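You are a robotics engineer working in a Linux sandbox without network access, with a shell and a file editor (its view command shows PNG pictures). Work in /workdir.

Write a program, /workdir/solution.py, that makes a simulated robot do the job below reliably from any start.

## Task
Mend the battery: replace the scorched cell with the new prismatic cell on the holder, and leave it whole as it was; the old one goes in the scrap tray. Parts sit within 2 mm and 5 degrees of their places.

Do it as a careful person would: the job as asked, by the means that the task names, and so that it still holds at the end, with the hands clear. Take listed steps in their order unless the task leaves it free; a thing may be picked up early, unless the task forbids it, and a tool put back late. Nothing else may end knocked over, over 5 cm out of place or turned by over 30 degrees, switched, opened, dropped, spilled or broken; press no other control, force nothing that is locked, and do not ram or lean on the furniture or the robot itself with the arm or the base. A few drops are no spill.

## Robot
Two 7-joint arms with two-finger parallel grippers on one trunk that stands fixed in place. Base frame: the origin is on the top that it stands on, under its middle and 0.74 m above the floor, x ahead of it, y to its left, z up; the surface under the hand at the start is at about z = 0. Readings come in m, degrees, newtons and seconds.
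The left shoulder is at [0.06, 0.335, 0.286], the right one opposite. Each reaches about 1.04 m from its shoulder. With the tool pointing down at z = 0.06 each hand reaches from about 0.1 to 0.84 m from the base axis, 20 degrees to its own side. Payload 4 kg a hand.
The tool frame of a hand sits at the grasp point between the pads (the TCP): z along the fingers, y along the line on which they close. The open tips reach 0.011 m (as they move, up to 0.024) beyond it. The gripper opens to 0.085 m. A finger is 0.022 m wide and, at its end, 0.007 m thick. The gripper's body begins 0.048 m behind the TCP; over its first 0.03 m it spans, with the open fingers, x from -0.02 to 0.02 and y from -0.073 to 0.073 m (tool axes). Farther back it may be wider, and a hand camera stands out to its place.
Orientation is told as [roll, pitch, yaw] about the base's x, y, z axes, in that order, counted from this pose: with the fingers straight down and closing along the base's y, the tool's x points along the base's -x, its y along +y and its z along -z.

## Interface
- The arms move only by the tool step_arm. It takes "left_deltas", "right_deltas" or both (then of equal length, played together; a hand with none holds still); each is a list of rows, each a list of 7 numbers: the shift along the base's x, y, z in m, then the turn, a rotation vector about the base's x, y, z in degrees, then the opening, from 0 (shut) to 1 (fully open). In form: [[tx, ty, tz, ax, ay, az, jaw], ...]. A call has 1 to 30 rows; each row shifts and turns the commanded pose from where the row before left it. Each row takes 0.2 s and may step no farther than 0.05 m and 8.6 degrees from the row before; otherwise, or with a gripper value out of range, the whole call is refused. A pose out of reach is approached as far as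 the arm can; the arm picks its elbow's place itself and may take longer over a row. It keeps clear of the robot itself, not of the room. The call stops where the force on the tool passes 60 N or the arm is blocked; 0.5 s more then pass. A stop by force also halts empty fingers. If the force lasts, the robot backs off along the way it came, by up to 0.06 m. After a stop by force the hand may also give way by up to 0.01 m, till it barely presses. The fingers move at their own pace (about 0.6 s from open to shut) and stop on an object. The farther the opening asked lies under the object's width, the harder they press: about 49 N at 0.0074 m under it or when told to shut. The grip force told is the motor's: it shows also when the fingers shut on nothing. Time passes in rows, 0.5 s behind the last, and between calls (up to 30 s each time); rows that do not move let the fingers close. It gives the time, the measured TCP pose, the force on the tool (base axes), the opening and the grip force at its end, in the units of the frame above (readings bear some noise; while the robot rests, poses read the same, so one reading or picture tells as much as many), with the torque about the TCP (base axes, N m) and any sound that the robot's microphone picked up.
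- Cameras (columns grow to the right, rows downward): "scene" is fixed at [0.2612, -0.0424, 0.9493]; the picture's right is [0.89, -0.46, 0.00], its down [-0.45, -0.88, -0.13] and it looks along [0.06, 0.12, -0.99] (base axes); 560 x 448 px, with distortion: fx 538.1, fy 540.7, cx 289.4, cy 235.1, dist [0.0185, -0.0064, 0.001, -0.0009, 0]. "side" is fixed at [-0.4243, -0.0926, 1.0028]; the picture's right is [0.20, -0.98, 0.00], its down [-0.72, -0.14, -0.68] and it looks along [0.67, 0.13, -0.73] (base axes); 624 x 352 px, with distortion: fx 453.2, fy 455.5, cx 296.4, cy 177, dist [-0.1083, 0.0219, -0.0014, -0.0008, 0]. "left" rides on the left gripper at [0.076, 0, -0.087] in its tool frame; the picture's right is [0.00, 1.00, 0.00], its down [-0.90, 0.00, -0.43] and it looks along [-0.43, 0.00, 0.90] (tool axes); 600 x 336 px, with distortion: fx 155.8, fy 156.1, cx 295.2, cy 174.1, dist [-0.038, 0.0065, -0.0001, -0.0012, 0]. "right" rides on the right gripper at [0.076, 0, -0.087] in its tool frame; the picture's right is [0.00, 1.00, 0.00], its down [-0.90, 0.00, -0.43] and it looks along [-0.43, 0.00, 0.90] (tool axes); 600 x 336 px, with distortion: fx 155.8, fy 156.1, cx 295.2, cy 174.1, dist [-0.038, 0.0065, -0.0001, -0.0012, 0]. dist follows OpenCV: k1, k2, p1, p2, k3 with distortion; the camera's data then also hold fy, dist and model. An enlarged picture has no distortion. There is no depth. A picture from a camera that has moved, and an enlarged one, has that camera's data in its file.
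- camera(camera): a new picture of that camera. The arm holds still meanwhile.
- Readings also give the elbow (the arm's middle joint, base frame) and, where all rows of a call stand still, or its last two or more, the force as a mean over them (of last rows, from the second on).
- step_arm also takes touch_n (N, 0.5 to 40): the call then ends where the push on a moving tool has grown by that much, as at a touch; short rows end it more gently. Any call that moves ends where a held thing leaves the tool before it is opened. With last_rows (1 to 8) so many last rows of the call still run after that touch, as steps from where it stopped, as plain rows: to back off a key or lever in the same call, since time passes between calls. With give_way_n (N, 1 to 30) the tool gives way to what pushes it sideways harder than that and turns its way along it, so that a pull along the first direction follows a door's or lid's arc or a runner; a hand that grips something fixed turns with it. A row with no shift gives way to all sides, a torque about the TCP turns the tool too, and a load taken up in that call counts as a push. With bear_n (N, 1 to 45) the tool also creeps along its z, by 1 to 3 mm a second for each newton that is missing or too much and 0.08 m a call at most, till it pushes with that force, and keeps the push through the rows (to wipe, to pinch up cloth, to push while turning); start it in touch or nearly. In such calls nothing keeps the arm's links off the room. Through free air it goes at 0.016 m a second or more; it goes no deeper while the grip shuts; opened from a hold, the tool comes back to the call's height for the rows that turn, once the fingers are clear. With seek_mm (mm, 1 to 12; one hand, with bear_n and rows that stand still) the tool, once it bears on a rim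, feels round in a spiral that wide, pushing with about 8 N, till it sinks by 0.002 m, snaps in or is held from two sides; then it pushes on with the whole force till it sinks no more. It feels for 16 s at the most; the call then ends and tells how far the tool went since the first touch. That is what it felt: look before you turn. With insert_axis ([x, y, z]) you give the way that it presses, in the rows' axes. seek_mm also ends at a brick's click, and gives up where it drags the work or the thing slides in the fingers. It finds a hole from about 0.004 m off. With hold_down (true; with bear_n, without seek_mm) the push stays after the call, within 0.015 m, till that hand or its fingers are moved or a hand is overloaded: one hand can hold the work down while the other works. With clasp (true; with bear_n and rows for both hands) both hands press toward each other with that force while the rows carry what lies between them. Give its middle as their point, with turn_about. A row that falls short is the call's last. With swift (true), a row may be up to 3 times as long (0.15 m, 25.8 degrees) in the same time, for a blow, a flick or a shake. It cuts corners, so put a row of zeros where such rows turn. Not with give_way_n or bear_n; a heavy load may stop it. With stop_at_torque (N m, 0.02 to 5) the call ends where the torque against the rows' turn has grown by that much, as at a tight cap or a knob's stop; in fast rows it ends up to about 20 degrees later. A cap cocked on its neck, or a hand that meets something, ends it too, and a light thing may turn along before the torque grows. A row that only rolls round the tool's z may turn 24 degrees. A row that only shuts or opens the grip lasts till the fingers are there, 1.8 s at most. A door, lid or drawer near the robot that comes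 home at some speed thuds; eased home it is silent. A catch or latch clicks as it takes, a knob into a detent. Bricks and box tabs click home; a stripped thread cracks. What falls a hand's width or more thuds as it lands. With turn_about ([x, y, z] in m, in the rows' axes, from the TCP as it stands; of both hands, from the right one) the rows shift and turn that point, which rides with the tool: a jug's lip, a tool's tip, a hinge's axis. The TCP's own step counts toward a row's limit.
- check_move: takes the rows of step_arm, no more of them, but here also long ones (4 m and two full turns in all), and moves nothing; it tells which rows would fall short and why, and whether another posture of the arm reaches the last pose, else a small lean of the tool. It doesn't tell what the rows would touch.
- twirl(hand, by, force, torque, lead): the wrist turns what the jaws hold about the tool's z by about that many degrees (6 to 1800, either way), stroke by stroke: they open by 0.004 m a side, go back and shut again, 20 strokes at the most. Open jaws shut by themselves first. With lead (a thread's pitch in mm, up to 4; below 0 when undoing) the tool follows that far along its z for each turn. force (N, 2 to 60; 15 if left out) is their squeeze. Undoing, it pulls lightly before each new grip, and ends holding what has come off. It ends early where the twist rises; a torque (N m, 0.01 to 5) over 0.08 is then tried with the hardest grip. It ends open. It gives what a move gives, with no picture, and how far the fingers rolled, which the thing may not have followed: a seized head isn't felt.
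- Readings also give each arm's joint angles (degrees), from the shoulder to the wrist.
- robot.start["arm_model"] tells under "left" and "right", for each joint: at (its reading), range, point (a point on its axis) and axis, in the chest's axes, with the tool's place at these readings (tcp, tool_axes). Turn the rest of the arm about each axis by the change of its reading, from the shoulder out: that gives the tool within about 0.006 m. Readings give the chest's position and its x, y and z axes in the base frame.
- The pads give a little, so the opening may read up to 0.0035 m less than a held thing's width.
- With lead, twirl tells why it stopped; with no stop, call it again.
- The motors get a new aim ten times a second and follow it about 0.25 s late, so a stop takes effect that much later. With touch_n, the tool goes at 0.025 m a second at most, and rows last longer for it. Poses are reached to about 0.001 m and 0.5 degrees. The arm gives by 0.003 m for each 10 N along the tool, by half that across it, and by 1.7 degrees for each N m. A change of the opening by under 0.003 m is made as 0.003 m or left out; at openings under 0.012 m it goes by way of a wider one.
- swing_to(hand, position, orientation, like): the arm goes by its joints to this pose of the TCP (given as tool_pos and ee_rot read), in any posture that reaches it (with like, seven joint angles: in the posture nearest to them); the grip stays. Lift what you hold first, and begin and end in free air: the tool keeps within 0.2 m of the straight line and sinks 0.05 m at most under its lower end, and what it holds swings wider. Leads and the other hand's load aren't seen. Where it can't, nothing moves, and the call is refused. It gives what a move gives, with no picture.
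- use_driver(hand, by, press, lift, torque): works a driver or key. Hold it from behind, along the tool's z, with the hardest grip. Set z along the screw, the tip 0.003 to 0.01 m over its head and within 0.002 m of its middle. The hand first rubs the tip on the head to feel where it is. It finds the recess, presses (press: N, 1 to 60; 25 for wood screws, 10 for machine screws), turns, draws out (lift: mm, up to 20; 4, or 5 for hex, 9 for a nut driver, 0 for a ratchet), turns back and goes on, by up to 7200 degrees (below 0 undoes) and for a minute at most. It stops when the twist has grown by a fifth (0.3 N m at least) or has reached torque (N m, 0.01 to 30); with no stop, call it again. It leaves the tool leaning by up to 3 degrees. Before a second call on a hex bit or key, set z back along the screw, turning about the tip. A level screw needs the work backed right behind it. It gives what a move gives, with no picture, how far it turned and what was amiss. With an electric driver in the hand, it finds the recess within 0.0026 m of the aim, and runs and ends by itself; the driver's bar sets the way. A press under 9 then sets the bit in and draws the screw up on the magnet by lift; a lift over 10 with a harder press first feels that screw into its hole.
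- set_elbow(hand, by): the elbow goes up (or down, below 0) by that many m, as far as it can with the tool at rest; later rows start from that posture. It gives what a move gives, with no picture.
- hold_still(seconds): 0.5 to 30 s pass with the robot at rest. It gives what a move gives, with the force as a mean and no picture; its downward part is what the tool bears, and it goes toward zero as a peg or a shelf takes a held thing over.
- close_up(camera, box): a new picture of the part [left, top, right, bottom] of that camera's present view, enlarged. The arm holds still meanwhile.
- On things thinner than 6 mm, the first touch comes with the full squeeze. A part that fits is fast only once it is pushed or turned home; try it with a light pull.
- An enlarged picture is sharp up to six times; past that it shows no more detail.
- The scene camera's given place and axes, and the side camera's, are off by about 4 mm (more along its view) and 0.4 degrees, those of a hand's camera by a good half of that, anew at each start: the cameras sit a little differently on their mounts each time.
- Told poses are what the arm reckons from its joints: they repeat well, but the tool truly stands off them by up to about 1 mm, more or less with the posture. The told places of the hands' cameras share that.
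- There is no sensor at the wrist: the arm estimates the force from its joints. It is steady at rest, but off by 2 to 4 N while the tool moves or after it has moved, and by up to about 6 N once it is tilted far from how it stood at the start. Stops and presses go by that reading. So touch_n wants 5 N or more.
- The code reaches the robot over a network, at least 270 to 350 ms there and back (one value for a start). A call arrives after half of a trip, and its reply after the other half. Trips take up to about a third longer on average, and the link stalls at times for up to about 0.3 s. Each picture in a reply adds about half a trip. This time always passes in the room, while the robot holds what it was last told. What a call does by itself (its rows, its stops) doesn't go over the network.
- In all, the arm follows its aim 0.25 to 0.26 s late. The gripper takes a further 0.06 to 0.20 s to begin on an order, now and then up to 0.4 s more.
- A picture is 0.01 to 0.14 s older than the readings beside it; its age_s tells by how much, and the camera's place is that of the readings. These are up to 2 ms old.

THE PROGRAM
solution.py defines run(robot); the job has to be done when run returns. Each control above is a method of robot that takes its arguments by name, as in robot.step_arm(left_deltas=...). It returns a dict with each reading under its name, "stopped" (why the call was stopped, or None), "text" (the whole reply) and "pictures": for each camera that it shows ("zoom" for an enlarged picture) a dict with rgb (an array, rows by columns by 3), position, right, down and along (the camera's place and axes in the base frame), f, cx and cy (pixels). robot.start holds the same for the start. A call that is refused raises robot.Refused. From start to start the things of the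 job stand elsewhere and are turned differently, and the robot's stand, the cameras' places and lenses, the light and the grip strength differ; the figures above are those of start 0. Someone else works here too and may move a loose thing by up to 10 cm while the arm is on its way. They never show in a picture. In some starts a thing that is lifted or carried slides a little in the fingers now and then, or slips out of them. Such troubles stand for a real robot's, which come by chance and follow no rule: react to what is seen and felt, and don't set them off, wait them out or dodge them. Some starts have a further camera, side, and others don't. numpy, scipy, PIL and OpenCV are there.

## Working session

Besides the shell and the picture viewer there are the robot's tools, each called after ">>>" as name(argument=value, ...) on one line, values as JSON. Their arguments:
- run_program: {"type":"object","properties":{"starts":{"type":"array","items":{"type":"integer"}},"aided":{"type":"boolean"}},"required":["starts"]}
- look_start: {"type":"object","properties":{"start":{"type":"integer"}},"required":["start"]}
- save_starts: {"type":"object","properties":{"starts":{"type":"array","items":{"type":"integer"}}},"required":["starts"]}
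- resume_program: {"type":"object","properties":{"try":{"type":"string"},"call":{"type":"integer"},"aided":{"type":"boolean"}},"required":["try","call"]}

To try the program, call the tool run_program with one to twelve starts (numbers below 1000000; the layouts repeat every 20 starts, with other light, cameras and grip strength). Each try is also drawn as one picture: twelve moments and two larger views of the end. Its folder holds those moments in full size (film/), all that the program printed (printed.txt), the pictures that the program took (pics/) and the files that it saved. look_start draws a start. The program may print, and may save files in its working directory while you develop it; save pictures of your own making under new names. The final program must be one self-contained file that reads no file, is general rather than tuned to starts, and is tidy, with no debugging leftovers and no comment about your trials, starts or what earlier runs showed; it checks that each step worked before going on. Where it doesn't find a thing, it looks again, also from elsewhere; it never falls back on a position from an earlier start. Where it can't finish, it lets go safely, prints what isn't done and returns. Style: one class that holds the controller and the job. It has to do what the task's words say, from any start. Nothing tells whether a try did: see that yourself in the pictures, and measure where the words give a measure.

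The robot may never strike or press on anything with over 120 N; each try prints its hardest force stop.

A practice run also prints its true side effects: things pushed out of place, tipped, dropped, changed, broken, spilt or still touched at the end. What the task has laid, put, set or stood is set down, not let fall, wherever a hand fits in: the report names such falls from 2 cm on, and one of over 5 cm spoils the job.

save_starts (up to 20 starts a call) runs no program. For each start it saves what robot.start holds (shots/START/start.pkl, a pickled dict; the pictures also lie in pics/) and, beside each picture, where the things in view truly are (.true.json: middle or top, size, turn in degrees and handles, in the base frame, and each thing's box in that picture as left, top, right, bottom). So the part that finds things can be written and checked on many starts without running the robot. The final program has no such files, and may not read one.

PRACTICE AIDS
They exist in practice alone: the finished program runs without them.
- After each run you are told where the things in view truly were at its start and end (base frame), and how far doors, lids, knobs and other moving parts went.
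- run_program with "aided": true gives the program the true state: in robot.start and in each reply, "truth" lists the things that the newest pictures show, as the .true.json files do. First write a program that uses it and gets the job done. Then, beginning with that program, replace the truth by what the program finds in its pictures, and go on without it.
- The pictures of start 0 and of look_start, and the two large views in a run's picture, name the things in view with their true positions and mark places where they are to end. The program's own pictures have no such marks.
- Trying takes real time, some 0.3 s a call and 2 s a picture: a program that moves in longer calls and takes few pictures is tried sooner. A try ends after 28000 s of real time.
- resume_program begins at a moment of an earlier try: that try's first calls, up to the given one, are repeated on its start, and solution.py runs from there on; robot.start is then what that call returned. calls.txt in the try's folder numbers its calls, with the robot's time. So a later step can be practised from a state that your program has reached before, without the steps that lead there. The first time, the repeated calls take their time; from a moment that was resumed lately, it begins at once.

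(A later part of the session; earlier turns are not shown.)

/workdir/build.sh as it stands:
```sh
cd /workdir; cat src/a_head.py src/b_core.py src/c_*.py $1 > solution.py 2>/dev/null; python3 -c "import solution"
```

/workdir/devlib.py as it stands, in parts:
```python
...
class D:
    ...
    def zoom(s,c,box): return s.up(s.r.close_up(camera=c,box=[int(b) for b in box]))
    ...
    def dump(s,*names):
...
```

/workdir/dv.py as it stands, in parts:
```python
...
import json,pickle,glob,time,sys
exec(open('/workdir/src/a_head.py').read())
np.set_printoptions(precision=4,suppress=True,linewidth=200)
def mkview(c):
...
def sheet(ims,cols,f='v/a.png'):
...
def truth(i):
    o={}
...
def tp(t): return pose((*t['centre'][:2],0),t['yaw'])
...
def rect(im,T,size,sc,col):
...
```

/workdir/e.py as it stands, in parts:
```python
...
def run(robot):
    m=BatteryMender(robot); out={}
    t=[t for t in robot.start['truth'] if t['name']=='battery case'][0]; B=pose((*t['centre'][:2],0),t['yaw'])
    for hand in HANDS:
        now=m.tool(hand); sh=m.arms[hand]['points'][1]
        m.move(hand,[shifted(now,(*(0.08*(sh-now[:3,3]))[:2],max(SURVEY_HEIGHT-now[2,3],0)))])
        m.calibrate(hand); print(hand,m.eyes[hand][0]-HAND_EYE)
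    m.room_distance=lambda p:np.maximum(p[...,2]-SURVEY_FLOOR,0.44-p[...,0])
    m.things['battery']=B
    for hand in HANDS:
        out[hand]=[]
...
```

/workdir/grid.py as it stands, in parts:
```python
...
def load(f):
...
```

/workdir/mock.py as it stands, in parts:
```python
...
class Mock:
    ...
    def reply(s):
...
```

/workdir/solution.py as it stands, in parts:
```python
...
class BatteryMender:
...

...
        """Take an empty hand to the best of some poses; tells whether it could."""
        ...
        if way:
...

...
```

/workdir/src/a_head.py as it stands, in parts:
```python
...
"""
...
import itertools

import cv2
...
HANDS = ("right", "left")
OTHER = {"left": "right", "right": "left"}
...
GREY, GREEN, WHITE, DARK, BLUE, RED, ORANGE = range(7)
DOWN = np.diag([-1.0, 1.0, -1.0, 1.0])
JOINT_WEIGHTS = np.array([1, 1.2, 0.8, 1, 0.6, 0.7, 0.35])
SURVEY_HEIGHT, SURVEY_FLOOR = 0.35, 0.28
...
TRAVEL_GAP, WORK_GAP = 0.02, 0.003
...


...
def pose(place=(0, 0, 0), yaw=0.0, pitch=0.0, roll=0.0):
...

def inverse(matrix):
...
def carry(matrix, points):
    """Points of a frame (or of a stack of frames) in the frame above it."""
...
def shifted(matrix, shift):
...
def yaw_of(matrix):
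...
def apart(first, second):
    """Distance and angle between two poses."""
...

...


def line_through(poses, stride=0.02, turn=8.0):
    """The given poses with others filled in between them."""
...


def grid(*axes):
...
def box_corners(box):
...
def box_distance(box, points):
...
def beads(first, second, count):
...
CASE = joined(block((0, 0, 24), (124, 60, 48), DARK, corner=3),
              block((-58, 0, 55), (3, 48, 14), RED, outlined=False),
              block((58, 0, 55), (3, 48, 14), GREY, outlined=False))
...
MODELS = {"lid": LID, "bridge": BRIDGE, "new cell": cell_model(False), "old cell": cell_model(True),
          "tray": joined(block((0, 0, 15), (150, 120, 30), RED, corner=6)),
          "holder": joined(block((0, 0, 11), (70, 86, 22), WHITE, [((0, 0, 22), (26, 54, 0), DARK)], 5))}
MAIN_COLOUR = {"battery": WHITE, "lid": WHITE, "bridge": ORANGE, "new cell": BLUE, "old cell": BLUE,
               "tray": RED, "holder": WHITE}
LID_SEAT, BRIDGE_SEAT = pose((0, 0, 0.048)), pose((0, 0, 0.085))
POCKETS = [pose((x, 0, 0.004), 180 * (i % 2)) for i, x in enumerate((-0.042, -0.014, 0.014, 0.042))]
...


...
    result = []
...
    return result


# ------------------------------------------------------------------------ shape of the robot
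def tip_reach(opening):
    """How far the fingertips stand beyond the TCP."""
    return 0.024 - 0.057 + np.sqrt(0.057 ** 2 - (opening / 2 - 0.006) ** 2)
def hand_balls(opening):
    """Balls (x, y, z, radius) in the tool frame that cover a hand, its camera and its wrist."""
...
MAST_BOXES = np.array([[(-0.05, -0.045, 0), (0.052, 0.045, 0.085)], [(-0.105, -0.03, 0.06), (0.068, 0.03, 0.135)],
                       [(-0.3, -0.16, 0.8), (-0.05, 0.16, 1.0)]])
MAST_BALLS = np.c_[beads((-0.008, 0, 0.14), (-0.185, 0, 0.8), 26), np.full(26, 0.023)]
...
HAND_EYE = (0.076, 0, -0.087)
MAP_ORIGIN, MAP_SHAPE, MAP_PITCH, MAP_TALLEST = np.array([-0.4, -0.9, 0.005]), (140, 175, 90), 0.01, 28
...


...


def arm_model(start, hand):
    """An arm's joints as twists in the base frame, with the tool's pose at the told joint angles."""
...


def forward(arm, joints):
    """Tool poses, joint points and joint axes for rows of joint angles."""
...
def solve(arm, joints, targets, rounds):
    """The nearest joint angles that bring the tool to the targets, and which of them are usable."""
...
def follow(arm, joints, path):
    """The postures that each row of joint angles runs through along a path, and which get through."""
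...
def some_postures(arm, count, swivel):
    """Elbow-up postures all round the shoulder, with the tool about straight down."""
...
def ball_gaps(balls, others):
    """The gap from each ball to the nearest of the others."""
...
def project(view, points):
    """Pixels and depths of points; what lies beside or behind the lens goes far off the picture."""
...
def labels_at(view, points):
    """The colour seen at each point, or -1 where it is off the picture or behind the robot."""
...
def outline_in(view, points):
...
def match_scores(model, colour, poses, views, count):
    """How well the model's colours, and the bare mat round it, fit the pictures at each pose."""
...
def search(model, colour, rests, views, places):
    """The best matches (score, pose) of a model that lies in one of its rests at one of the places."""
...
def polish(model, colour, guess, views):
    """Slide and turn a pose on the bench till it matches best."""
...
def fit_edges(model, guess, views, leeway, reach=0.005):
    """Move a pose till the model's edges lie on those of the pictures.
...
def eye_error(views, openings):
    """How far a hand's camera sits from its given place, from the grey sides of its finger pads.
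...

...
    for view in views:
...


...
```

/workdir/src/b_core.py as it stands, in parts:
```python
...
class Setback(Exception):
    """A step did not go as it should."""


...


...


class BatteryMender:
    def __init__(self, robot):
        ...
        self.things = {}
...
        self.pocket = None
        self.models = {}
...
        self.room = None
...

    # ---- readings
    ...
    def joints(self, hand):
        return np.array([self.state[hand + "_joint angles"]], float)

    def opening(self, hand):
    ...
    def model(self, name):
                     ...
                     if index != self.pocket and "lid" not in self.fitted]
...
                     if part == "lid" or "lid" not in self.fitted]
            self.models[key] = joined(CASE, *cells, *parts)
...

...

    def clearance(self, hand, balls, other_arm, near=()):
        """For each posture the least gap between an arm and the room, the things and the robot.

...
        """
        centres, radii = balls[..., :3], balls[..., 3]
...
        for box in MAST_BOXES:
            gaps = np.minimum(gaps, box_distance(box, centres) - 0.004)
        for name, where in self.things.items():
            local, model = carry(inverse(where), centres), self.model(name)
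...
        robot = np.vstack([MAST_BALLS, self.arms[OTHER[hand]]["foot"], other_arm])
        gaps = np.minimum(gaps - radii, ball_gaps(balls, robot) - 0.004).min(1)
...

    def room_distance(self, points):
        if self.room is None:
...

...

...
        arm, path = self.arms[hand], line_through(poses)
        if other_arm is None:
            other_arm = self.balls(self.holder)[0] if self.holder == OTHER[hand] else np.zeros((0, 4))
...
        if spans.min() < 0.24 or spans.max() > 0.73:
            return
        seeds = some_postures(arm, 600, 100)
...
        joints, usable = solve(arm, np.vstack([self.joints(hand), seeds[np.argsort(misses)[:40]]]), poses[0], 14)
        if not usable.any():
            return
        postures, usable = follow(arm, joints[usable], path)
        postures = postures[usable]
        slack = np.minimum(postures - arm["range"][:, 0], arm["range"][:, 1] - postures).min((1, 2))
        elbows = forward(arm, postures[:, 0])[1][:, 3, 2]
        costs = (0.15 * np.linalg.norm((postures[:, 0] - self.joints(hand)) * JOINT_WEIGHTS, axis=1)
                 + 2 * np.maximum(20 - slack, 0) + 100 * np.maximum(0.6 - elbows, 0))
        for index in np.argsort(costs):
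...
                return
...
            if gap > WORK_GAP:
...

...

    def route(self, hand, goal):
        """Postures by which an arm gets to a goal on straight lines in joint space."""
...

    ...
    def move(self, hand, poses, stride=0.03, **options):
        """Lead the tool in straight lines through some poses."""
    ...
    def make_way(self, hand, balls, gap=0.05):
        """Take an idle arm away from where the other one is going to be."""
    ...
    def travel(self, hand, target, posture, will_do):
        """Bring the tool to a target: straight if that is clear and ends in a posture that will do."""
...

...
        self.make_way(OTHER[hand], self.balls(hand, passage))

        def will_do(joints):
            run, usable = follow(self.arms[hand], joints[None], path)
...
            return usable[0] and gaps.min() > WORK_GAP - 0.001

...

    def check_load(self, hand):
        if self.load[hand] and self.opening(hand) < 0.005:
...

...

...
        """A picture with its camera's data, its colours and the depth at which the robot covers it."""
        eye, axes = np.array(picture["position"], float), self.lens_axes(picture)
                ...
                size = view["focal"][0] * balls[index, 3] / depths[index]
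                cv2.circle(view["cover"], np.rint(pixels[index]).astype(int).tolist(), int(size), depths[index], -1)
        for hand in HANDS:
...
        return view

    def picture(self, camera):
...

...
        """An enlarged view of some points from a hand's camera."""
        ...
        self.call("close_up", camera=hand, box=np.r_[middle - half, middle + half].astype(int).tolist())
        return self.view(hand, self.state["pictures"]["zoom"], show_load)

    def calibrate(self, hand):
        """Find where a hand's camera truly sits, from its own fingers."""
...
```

View /workdir/v/a.png

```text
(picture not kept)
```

```bash
cd /workdir; python3 - <<'E'
s=open('src/a_head.py').read()
s=s.replace('''def line_through(''','''def backed(tool, distance):
    """A tool pose drawn back along its fingers."""
    return shifted(tool, -distance * tool[:3, 2])


def line_through(''')
s=s.replace('''

# ------------------------------------------------------------------------ shape of the robot''','''FLIP = pose(yaw=180)
WORK_GRIPS = {"lid": (0.087, 0.014, 0.036), "bridge": (0.031, 0.012, 0.036),
              "new cell": (0.07, 0.052, 0.074), "old cell": (0.07, 0.052, 0.074)}
LIFTS = {"lid": 0.085, "bridge": 0.05, "new cell": 0.115, "old cell": 0.115}


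def rests(name):
    """The poses in which a part can lie on a level top, the upright one first."""
    turns = [pose()]
    if name in WORK_GRIPS:
        turns += [pose(pitch=90), pose(pitch=-90), pose(roll=90), pose(roll=-90), pose(roll=180)]
    result = []
    for turn in turns:
        corners = carry(turn, np.vstack([box_corners(box) for box in MODELS.get(name, CASE)["boxes"]]))
        middle = (corners.min(0) + corners.max(0)) / 2
        result.append(shifted(turn, (-middle[0], -middle[1], -corners[:, 2].min())))
    return result


# ------------------------------------------------------------------------ shape of the robot''')
s=s.replace('''def arm_model(start''','''def fingertips(tool, opening):
    """The corners at the ends of the fingers."""
    return carry(tool, grid([-0.011, 0.011], [-opening / 2 - 0.007, opening / 2 + 0.007], [tip_reach(opening)]))


def arm_model(start''')
s+='''

def carve(views):
    """Heights in map cells of all that stands on the mat, and the cells that were never seen through."""
    cells = MAP_ORIGIN + MAP_PITCH * grid(*map(np.arange, (*MAP_SHAPE[:2], MAP_TALLEST)))
    solid = np.ones(len(cells), bool)
    for view in views:
        mat = cv2.erode((view["labels"] == GREEN).astype(np.uint8), np.ones((3, 3)))
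        solid[solid] = labels_at(dict(view, labels=mat), cells[solid]) != 1
    solid = solid.reshape(*MAP_SHAPE[:2], -1)
    return np.cumprod(solid, axis=2).sum(2), solid


def bench_of(heights):
    """The map cells inside the outline of the mat."""
    patches = ndimage.label(ndimage.binary_opening(heights == 0, iterations=2))[0]
    mat = patches == np.bincount(patches[patches > 0], minlength=1).argmax()
    outline = cv2.convexHull(np.argwhere(mat)[:, ::-1].astype(np.int32))
    return cv2.fillConvexPoly(np.zeros(heights.shape, np.uint8), outline, 1) > 0
'''
s=s.replace('''MAP_ORIGIN, MAP_SHAPE, MAP_PITCH, MAP_TALLEST = np.array([-0.4, -0.9, 0.005]), (140, 175, 90), 0.01, 28
''','''MAP_ORIGIN, MAP_SHAPE, MAP_PITCH, MAP_TALLEST = np.array([-0.4, -0.9, 0.005]), (140, 175, 90), 0.01, 28
MAP_PLACES = (MAP_ORIGIN[:2] + MAP_PITCH * grid(*map(np.arange, MAP_SHAPE[:2]))).reshape(*MAP_SHAPE[:2], 2)
''')
open('src/a_head.py','w').write(s)

s=open('src/b_core.py').read()
a=s.index("    def clearance("); b=s.index("    def room_distance")
s=s[:a]+'''    def clearance(self, hand, balls, other_arm, near=()):
        """For each posture the least gap between an arm and the room, the things and the robot.

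        What is named in near may be all but touched by the hand, and met by its load.
        """
        centres, radii = balls[..., :3], balls[..., 3]
        leeway = np.where(np.arange(balls.shape[1])[::-1] < ARM_BALL_COUNT, 0.004, 1.0)
        gaps = np.minimum(centres[..., 2] + leeway * bool(near), self.room_distance(centres))
        for box in MAST_BOXES:
            gaps = np.minimum(gaps, box_distance(box, centres) - 0.004)
        for name, where in self.things.items():
            local, model = carry(inverse(where), centres), self.model(name)
            distances = box_distance(model["bounds"], local)
            close = distances < radii + 0.03
            distances[close] = np.min([box_distance(box, local[close]) for box in model["boxes"]], axis=0)
            gaps = np.minimum(gaps, distances + leeway * (name in near))
        robot = np.vstack([MAST_BALLS, self.arms[OTHER[hand]]["foot"], other_arm])
        gaps = np.minimum(gaps - radii, ball_gaps(balls, robot) - 0.004).min(1)
        return np.minimum(gaps, ball_gaps(balls[:, :-17], self.arms[hand]["foot"]).min(1) - 0.004)

'''+s[b:]
a=s.index("    def plans("); b=s.index("    def route(")
s=s[:a]+'''    def ways(self, hand, poses, opening, near=(), load=None, other_arm=None):
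        """The ways in which an arm can lead its tool through some poses, the likely best first."""
        arm, path = self.arms[hand], line_through(poses)
        if other_arm is None:
            other_arm = self.balls(self.holder)[0] if self.holder == OTHER[hand] else np.zeros((0, 4))
        spans = np.linalg.norm(carry(path, [(0, 0, -0.31)])[:, 0] - arm["points"][1], axis=1)
        if spans.min() < 0.24 or spans.max() > 0.73:
            return
        seeds = some_postures(arm, 600, 100)
        misses = np.linalg.norm((forward(arm, seeds)[0] - poses[0])[:, :3, [0, 3]] * (0.15, 1), axis=(1, 2))
        joints, usable = solve(arm, np.vstack([self.joints(hand), seeds[np.argsort(misses)[:40]]]), poses[0], 14)
        if not usable.any():
            return
        postures, usable = follow(arm, joints[usable], path)
        postures = postures[usable]
        slack = np.minimum(postures - arm["range"][:, 0], arm["range"][:, 1] - postures).min((1, 2))
        elbows = forward(arm, postures[:, 0])[1][:, 3, 2]
        costs = (0.15 * np.linalg.norm((postures[:, 0] - self.joints(hand)) * JOINT_WEIGHTS, axis=1)
                 + 2 * np.maximum(20 - slack, 0) + 100 * np.maximum(0.6 - elbows, 0))
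        for index in np.argsort(costs):
            balls = self.balls(hand, postures[index], opening, load)
            if self.clearance(hand, balls[:, :-19], other_arm, near).min() < WORK_GAP - 0.002:
                return
            gap = self.clearance(hand, balls, other_arm, near).min()
            if gap > WORK_GAP:
                cost = costs[index] + 3000 * max(0.012 - gap, 0)
                yield Way(cost, hand, poses, postures[index], opening, near)

    def plan(self, *arguments, **options):
        """The best of the first few ways through some poses, if there is any."""
        return cheapest(itertools.islice(self.ways(*arguments, **options), 3))

'''+s[b:]
a=s.index("    def begin("); b=s.index("    def check_load")
s=s[:a]+'''    def begin(self, way):
        """Bring the tool to the first pose of a way, in a posture that gets through the rest of it."""
        hand, path = way.hand, line_through(way.poses)
        passage = np.vstack([way.postures[::2], beads(self.joints(hand)[0], way.postures[0], 6)])
        self.make_way(OTHER[hand], self.balls(hand, passage))

        def will_do(joints):
            run, usable = follow(self.arms[hand], joints[None], path)
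            balls = self.balls(hand, run[0], way.opening, self.load[hand])
            gaps = self.clearance(hand, balls, self.balls(OTHER[hand])[0], way.near)
            return usable[0] and gaps.min() > WORK_GAP - 0.001

        self.travel(hand, way.poses[0], way.postures[0], will_do)

'''+s[b:]
a=s.index("    def visit(")
s=s[:a]
s=s.replace('''    """A step did not go as it should."""
''','''    """A step did not go as it should."""


Way = collections.namedtuple("Way", "cost hand poses postures opening near")
Grip = collections.namedtuple("Grip", "tool width opening cost")


def cheapest(ways):
    return min((way for way in ways if way), key=lambda way: way.cost, default=None)
''')
s=s.replace('''    def view(self, camera, picture):
        """A picture with its camera's data, its colours and the depth at which the robot covers it."""''','''    def view(self, camera, picture, show_load=False):
        """A picture with its camera's data, its colours and the depth at which the robot covers it."""''')
s=s.replace('''depths[index], -1)
        return view
''','''depths[index], -1)
        for hand in HANDS:
            if self.load[hand] and not show_load:
                name, where = self.load[hand][0], self.tool(hand) @ self.load[hand][1]
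                for box in MODELS[name]["boxes"]:
                    corners = carry(where, box_corners(box + [[-0.003], [0.003]]))
                    if project(view, corners)[1].min() > 0.01:
                        cv2.fillConvexPoly(view["cover"], outline_in(view, corners), project(view, corners)[1].min())
        return view
''')
s=s.replace("    def close_up(self, hand, points):","    def close_up(self, hand, points, show_load=False):")
s=s.replace('''self.view(hand, self.state["pictures"]["zoom"])''','''self.view(hand, self.state["pictures"]["zoom"], show_load)''')
s=s.replace('''        self.room = None
        self.bare = None
''','''        self.seats = {"lid": LID_SEAT, "bridge": BRIDGE_SEAT}
        self.room = None
        self.elbow_room = None
''')
s=s.replace('''        self.fitted = {"lid": LID_SEAT, "bridge": BRIDGE_SEAT}
''','''        self.fitted = {"lid", "bridge"}
''')
s=s.replace('''            parts = [(MODELS[part], seat) for part, seat in self.fitted.items()
''','''            parts = [(MODELS[part], self.seats[part]) for part in self.fitted
''')
open('src/b_core.py','w').write(s)
s=open('src/a_head.py').read()
s=s.replace("import itertools\n","import collections\nimport itertools\n")
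s=s.replace("HAND_EYE = (0.076, 0, -0.087)\n","ARM_BALL_COUNT = len(hand_balls(0)) + 19\nHAND_EYE = (0.076, 0, -0.087)\n")
open('src/a_head.py','w').write(s)
E
cat > src/c_look.py <<'E'
    def visit(self, hand, targets):
        """Take an empty hand to the best of some poses; tells whether it could."""
        way = cheapest(self.plan(hand, [target], self.opening(hand)) for target in targets)
        if way:
            self.begin(way)
        return bool(way)

    def views_from(self, stands):
        """Pictures from the fixed cameras and from each empty hand at some stands (x, outward y, turn)."""
        views = []
        for hand, side in (("right", -1), ("left", 1)):
            for x, y, yaw in stands if hand != self.holder and not self.load[hand] else ():
                if self.visit(hand, [pose((x, side * y, SURVEY_HEIGHT), -side * yaw) @ DOWN]):
                    views.append(self.picture(hand))
        return views + [self.picture(camera) for camera in self.lenses if camera not in HANDS]

    def matches(self, name, views, places, ways_up=None):
        """Where a thing may be among some places, best first, leaving out those of the other things."""
        model = self.model(name)
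        for other, where in self.things.items():
            if other not in (name, "holder", "tray"):
                local = carry(inverse(where), np.c_[places, np.full(len(places), 0.01)])
                places = places[box_distance(self.model(other)["bounds"], local) > 0.005]
        return search(model, MAIN_COLOUR[name], ways_up or rests(name)[:1], views, places)

    def find_things(self, views):
        """Look for the things of the job among all that stands on the mat; gives the heights seen."""
        heights, solid = carve(views)
        depth = ndimage.distance_transform_edt((heights > 0) & bench_of(heights)) * MAP_PITCH
        self.things = {}
        for name in ("battery", "tray", "holder", "new cell"):
            size = np.ptp(self.model(name)["bounds"], axis=0)
            fits = (depth > size[:2].min() / 2 - 0.012) & (heights * MAP_PITCH > size[2] / 2) & (heights < 20)
            ways_up = None if name != "new cell" else [pose()]
            found = self.matches(name, views, MAP_PLACES[fits], ways_up)
            if found and found[0][0] > LEAST_SCORE[name]:
                self.things[name] = found[0][1]
        return heights, solid

    def map_room(self, heights, solid):
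        """Distances to all that is neither the robot nor a thing of the job; round the mat stand walls."""
        bench, places = bench_of(heights), np.dstack([MAP_PLACES, np.full(heights.shape, 0.01)])
        shoulders = np.min([np.linalg.norm(MAP_PLACES - arm["points"][0, :2], axis=2) for arm in self.arms.values()], 0)
        known = (shoulders < 0.17) | (box_distance(np.array([(-0.4, -0.08, 0), (0.1, 0.08, 1)]), places) < 0.03)
        for name, where in self.things.items():
            known |= box_distance(self.model(name)["bounds"], carry(inverse(where), places)) < 0.025
        blobs, count = ndimage.label((heights > 0) & bench & ~known)
        foreign = (np.bincount(blobs.ravel()) > 3)[blobs] & (blobs > 0)
        levels = np.arange(MAP_SHAPE[2])
        taken = foreign[..., None] & (levels < heights[..., None])
        overhang = ndimage.maximum_filter(taken[..., :MAP_TALLEST], (17, 17, 1)) & solid & ~known[..., None]
        taken[..., 13:MAP_TALLEST] |= overhang[..., 13:]
        taken[~bench & (shoulders > 0.25)] = True
        self.room = (ndimage.distance_transform_edt(~taken) * MAP_PITCH - MAP_PITCH / 2).astype(np.float32)
        unseen = (shoulders < 0.13) | (np.linalg.norm(MAP_PLACES, axis=2) < 0.12) | (MAP_PLACES[..., 0] < 0.02)
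        self.elbow_room = ndimage.distance_transform_edt(bench & ~foreign & ~unseen) * MAP_PITCH

    def survey(self):
        """Raise the hands, calibrate their cameras and take stock of the bench."""
        views = [self.picture(camera) for camera in self.lenses if camera not in HANDS]
        for hand in HANDS:
            now = self.tool(hand)
            inward = 0.08 * (self.arms[hand]["points"][1] - now[:3, 3])
            self.move(hand, [shifted(now, (*inward[:2], max(SURVEY_HEIGHT - now[2, 3], 0)))])
            self.calibrate(hand)
            views.append(self.picture(hand))
        for stands in SURVEY_STANDS:
            views += self.views_from(stands)
            heights, solid = self.find_things(views)
            if missing := {"battery", "tray", "new cell"} - set(self.things):
                self.things = {}
            else:
                return self.map_room(heights, solid)
        raise Setback("found no " + " and no ".join(sorted(missing)))

    def where(self, name):
        return self.things["battery"] @ self.seats[name] if name in self.fitted else self.things[name]

    def surroundings(self, name, where, margin):
        return carry(where, box_corners(self.model(name)["bounds"] + [[-margin], [margin]]))

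    def measure(self, name, guess, view):
        """The pose of a resting thing near a guess, in a close view; None if it isn't there."""
        model, colour = self.model(name), MAIN_COLOUR[name]
        spin = np.abs(guess[:3, :3].T)
        leeway = np.r_[spin @ (0.005, 0.005, 0.002), spin @ (0.02, 0.02, 5)]
        guesses = [guess] + [guess @ FLIP] * (name == "bridge" or "cell" in name or self.is_polar(name))
        score, guess = max((polish(model, colour, each, [view]) for each in guesses), key=lambda match: match[0])
        where, share = fit_edges(model, guess, [view], leeway)
        return where if share > LEAST_SHARE and score > 0.1 else None

    def is_polar(self, name):
        return name == "battery" and "lid" not in self.fitted and self.pocket is None

    def look(self, hand, name):
        """Measure a thing from where the hand is.  If it has been moved, find it and start the step anew."""
        guess = self.things[name]
        view = self.close_up(hand, self.surroundings(name, guess, 0.02))
        where = self.measure(name, guess, view)
        if where is None:
            self.find_again(name, hand)
            raise Setback(f"the {name} was not where it had been")
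        if name == "battery" and apart(where, guess)[1] > 90:
            self.seats["lid"] = FLIP @ self.seats["lid"]
        self.things[name] = where
        return view

    def look_at_load(self, hand):
        """Measure how a part lies in the fingers, since it may have slid or turned in them."""
        name, held = self.load[hand]
        tool, model = self.tool(hand), MODELS[name]
        view = self.close_up(hand, self.surroundings(name, tool @ held, 0.015), show_load=True)
        spin = np.abs(held[:3, :3].T)
        leeway = np.r_[spin @ (0.004, 0.001, 0.006), spin @ (0.3, 4, 0.3)]
        slides = [pose((x, 0, z), pitch=pitch) for x, z, pitch in
                  grid([0, -0.006, 0.006], np.arange(-0.004, 0.03, 0.004), np.arange(-30, 31, 6))]
        slid = tool @ np.array(slides) @ held
        best = np.argsort(-match_scores(model, MAIN_COLOUR[name], slid, [view], 400))[:3]
        fits = [fit_edges(model, guess, [view], leeway) for guess in (tool @ held, *slid[best])]
        where, share = max(fits, key=lambda fit: fit[1] + 0.04 * (fit is fits[0]))
        if share < LEAST_SHARE:
            raise Setback(f"cannot see how the {name} lies in the hand")
        self.load[hand] = name, inverse(tool) @ where

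    def find_again(self, name, hand=None):
        """Search for a thing that has moved: first round where it was, then all over the bench."""
        last = self.things.pop(name)
        views = [self.picture(camera) for camera in self.lenses if camera == hand or camera not in HANDS]
        distances = np.linalg.norm(MAP_PLACES - last[:2, 3], axis=2)
        for stands, reach in zip(((), *SURVEY_STANDS), (0.14, 0.5, 1.0)):
            views += self.views_from(stands) if stands else []
            found = self.matches(name, views, MAP_PLACES[(distances < reach) & (self.elbow_room > 0)], rests(name))
            if found and found[0][0] > LEAST_SCORE[name]:
                self.things[name] = found[0][1]
                return
        raise Setback(f"cannot find the {name}")

E
python3 - <<'E'
s=open('/workdir/src/a_head.py').read()
s=s.replace('''TRAVEL_GAP, WORK_GAP = 0.02, 0.003
''','''SURVEY_STANDS = (((0.46, 0.2, 180), (0.24, 0.04, 135), (0.33, 0.38, 0)),
                 ((0.5, 0.04, 180), (0.18, 0.1, 45), (0.4, 0.3, 90)))
TRAVEL_GAP, WORK_GAP = 0.02, 0.003
LEAST_SHARE = 0.35
LEAST_SCORE = {"battery": 0.2, "lid": 0.2, "bridge": 0.1, "new cell": 0.0, "old cell": 0.0, "tray": 0.15, "holder": 0.15}
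''')
open('/workdir/src/a_head.py','w').write(s)
E
sh build.sh
cat > t.py <<'E'
from dv import *
from mock import *
for i in range(20):
    d=survey(i); tr=truth(i)
    fs=sorted(glob.glob(f'runs/01[34]_start{i}/pics/*zoom.png')); nf=(len(d['views'])-8)//2
    for k,h in enumerate(HANDS):
        e=eye_error([dict(mkview(f),eye=np.array(HAND_EYE),axes=d['eyes'][h][1]) for f in fs[2*k:2*k+2]],[.0426,.0851])+HAND_EYE
        for j in [nf+k]+[nf+2+3*k+n for n in range(3)]:
            v=d['views'][j]; v['eye']=v['eye']+v['axes'].T@d['eyes'][h][1]@(e-d['eyes'][h][0])
    r=Mock(i); r.q={h:np.array([d['state'][h+'_joint angles']]) for h in HANDS}; r.start.update(r.reply())
    m=S.BatteryMender(r); t=time.time(); out=[]
    mt=m.matches
    def spy(n,*a):
        f=mt(n,*a); sc,T=f[0]; other=max([s for s,U in f if apart(T,U)[0]>.04],default=-1)
        tn={'battery':'battery case','new cell':'prismatic cell','tray':'scrap tray','holder':'holder'}[n]; sym=360 if 'cell' in n else 180
        U=tp(tr[tn]) if tn in tr else T
        out.append('%s %.2f/%.2f d%.0f a%.0f'%(n[:4],sc,other,1000*apart(T,U)[0],(yaw_of(T)-yaw_of(U)+sym/2)%sym-sym/2)); return f
    m.matches=spy
    hs=m.find_things(d['views']); t1=time.time()-t; m.map_room(*hs)
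    pickle.dump(dict(things=m.things,room=m.room.astype(np.float16),elbow_room=m.elbow_room,q=r.q),open(f'shots/{i}/map.pkl','wb'))
    print(i,' | '.join(out),'%.1fs %.1fs'%(t1,time.time()-t))
ims=[]
for i in range(20):
    d=pickle.load(open(f'shots/{i}/map.pkl','rb')); h=((d['room']<0)*np.arange(1,91)).max(2)
    im=cv2.applyColorMap((np.minimum(h,31)*8).astype(np.uint8),cv2.COLORMAP_TURBO)[...,::-1].copy()
    im=cv2.resize(im,None,fx=2.2,fy=2.2,interpolation=cv2.INTER_NEAREST)
    for n,t_ in truth(i).items(): rect(im,tp(t_),(*t_['size'][:2],0),2.2,(255,255,255))
    cv2.putText(im,str(i),(5,22),0,.8,(255,255,0),2); ims.append(im)
sheet(ims,5)
E
python3 t.py
```

```text
0 batt 0.44/-0.19 d1 a2 | tray 0.35/-1.00 d1 a-1 | hold 0.27/-0.21 d2 a3 | new  0.16/-0.18 d1 a-6 5.5s 5.7s
1 batt 0.38/-1.00 d1 a-1 | tray 0.39/-1.00 d4 a-2 | hold 0.29/-0.14 d4 a-0 | new  0.22/-0.25 d1 a2 4.9s 5.1s
2 batt 0.49/-0.20 d3 a1 | tray 0.32/-1.00 d4 a1 | hold 0.21/-0.22 d5 a5 | new  0.16/-0.20 d1 a-10 4.8s 5.0s
3 batt 0.55/-0.15 d1 a0 | tray 0.41/-1.00 d0 a0 | hold 0.38/-0.19 d2 a2 | new  0.36/-0.18 d1 a1 5.4s 5.6s
4 batt 0.49/-0.03 d1 a1 | tray 0.42/-1.00 d3 a-1 | hold 0.36/-0.18 d0 a0 | new  0.19/-0.19 d2 a3 5.5s 5.6s
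5 batt 0.49/0.01 d3 a1 | tray 0.35/-1.00 d3 a-2 | hold 0.30/-0.26 d0 a2 | new  0.20/-0.17 d2 a-3 6.2s 6.4s
6 batt 0.50/-0.16 d0 a-1 | tray 0.36/-1.00 d1 a-1 | hold 0.29/-0.19 d0 a1 | new  0.19/-0.18 d2 a0 5.3s 5.5s
7 batt 0.43/-1.00 d2 a3 | tray 0.39/-1.00 d0 a0 | hold 0.34/-0.19 d2 a2 | new  0.27/-0.21 d1 a-5 5.4s 5.6s
8 batt 0.47/-0.13 d1 a-1 | tray 0.46/-1.00 d3 a-0 | hold 0.26/-0.18 d2 a-0 | new  0.36/-0.17 d1 a1 5.6s 5.8s
9 batt 0.51/-0.13 d1 a-1 | tray 0.41/-1.00 d2 a-0 | hold 0.31/-0.20 d4 a-0 | new  0.28/-0.22 d1 a3 5.4s 5.6s
10 batt 0.48/-0.15 d1 a-0 | tray 0.39/-1.00 d1 a0 | hold 0.25/-0.18 d4 a1 | new  0.18/-0.18 d1 a0 5.4s 5.6s
11 batt 0.37/-1.00 d0 a4 | tray 0.33/-1.00 d4 a-1 | hold 0.14/-0.19 d3 a-5 | new  0.07/-0.21 d1 a2 5.5s 5.8s
12 batt 0.44/-0.22 d1 a0 | tray 0.32/-1.00 d4 a-2 | hold 0.23/-0.28 d3 a1 | new  0.14/-0.21 d3 a2 5.4s 5.6s
13 batt 0.42/-1.00 d0 a2 | tray 0.38/-1.00 d5 a-2 | hold 0.28/-0.24 d0 a0 | new  0.10/-0.16 d6 a-2 5.7s 5.9s
14 batt 0.52/-1.00 d3 a2 | tray 0.35/-1.00 d5 a1 | hold 0.30/-0.18 d2 a3 | new  0.19/-0.13 d2 a0 4.8s 5.0s
15 batt 0.52/-0.06 d0 a0 | tray 0.38/-1.00 d2 a-2 | hold 0.24/-0.21 d2 a-0 | new  0.16/-0.20 d1 a-2 6.3s 6.4s
16 batt 0.46/-0.25 d2 a1 | tray 0.34/-1.00 d4 a-2 | hold 0.31/-0.23 d2 a-0 | new  0.27/-0.19 d4 a4 5.9s 6.1s
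17 batt 0.51/-1.00 d1 a0 | tray 0.37/-1.00 d2 a0 | hold 0.31/-0.29 d2 a-0 | new  0.21/-0.19 d1 a-1 5.7s 5.8s
18 batt 0.52/-0.01 d1 a2 | tray 0.42/-1.00 d2 a-2 | hold 0.28/-0.27 d3 a-0 | new  0.13/-0.18 d3 a5 5.4s 5.6s
19 batt 0.48/-1.00 d2 a-1 | tray 0.39/-1.00 d2 a1 | hold 0.31/-0.21 d2 a-1 | new  0.24/-0.23 d1 a-2 4.8s 5.0s
```

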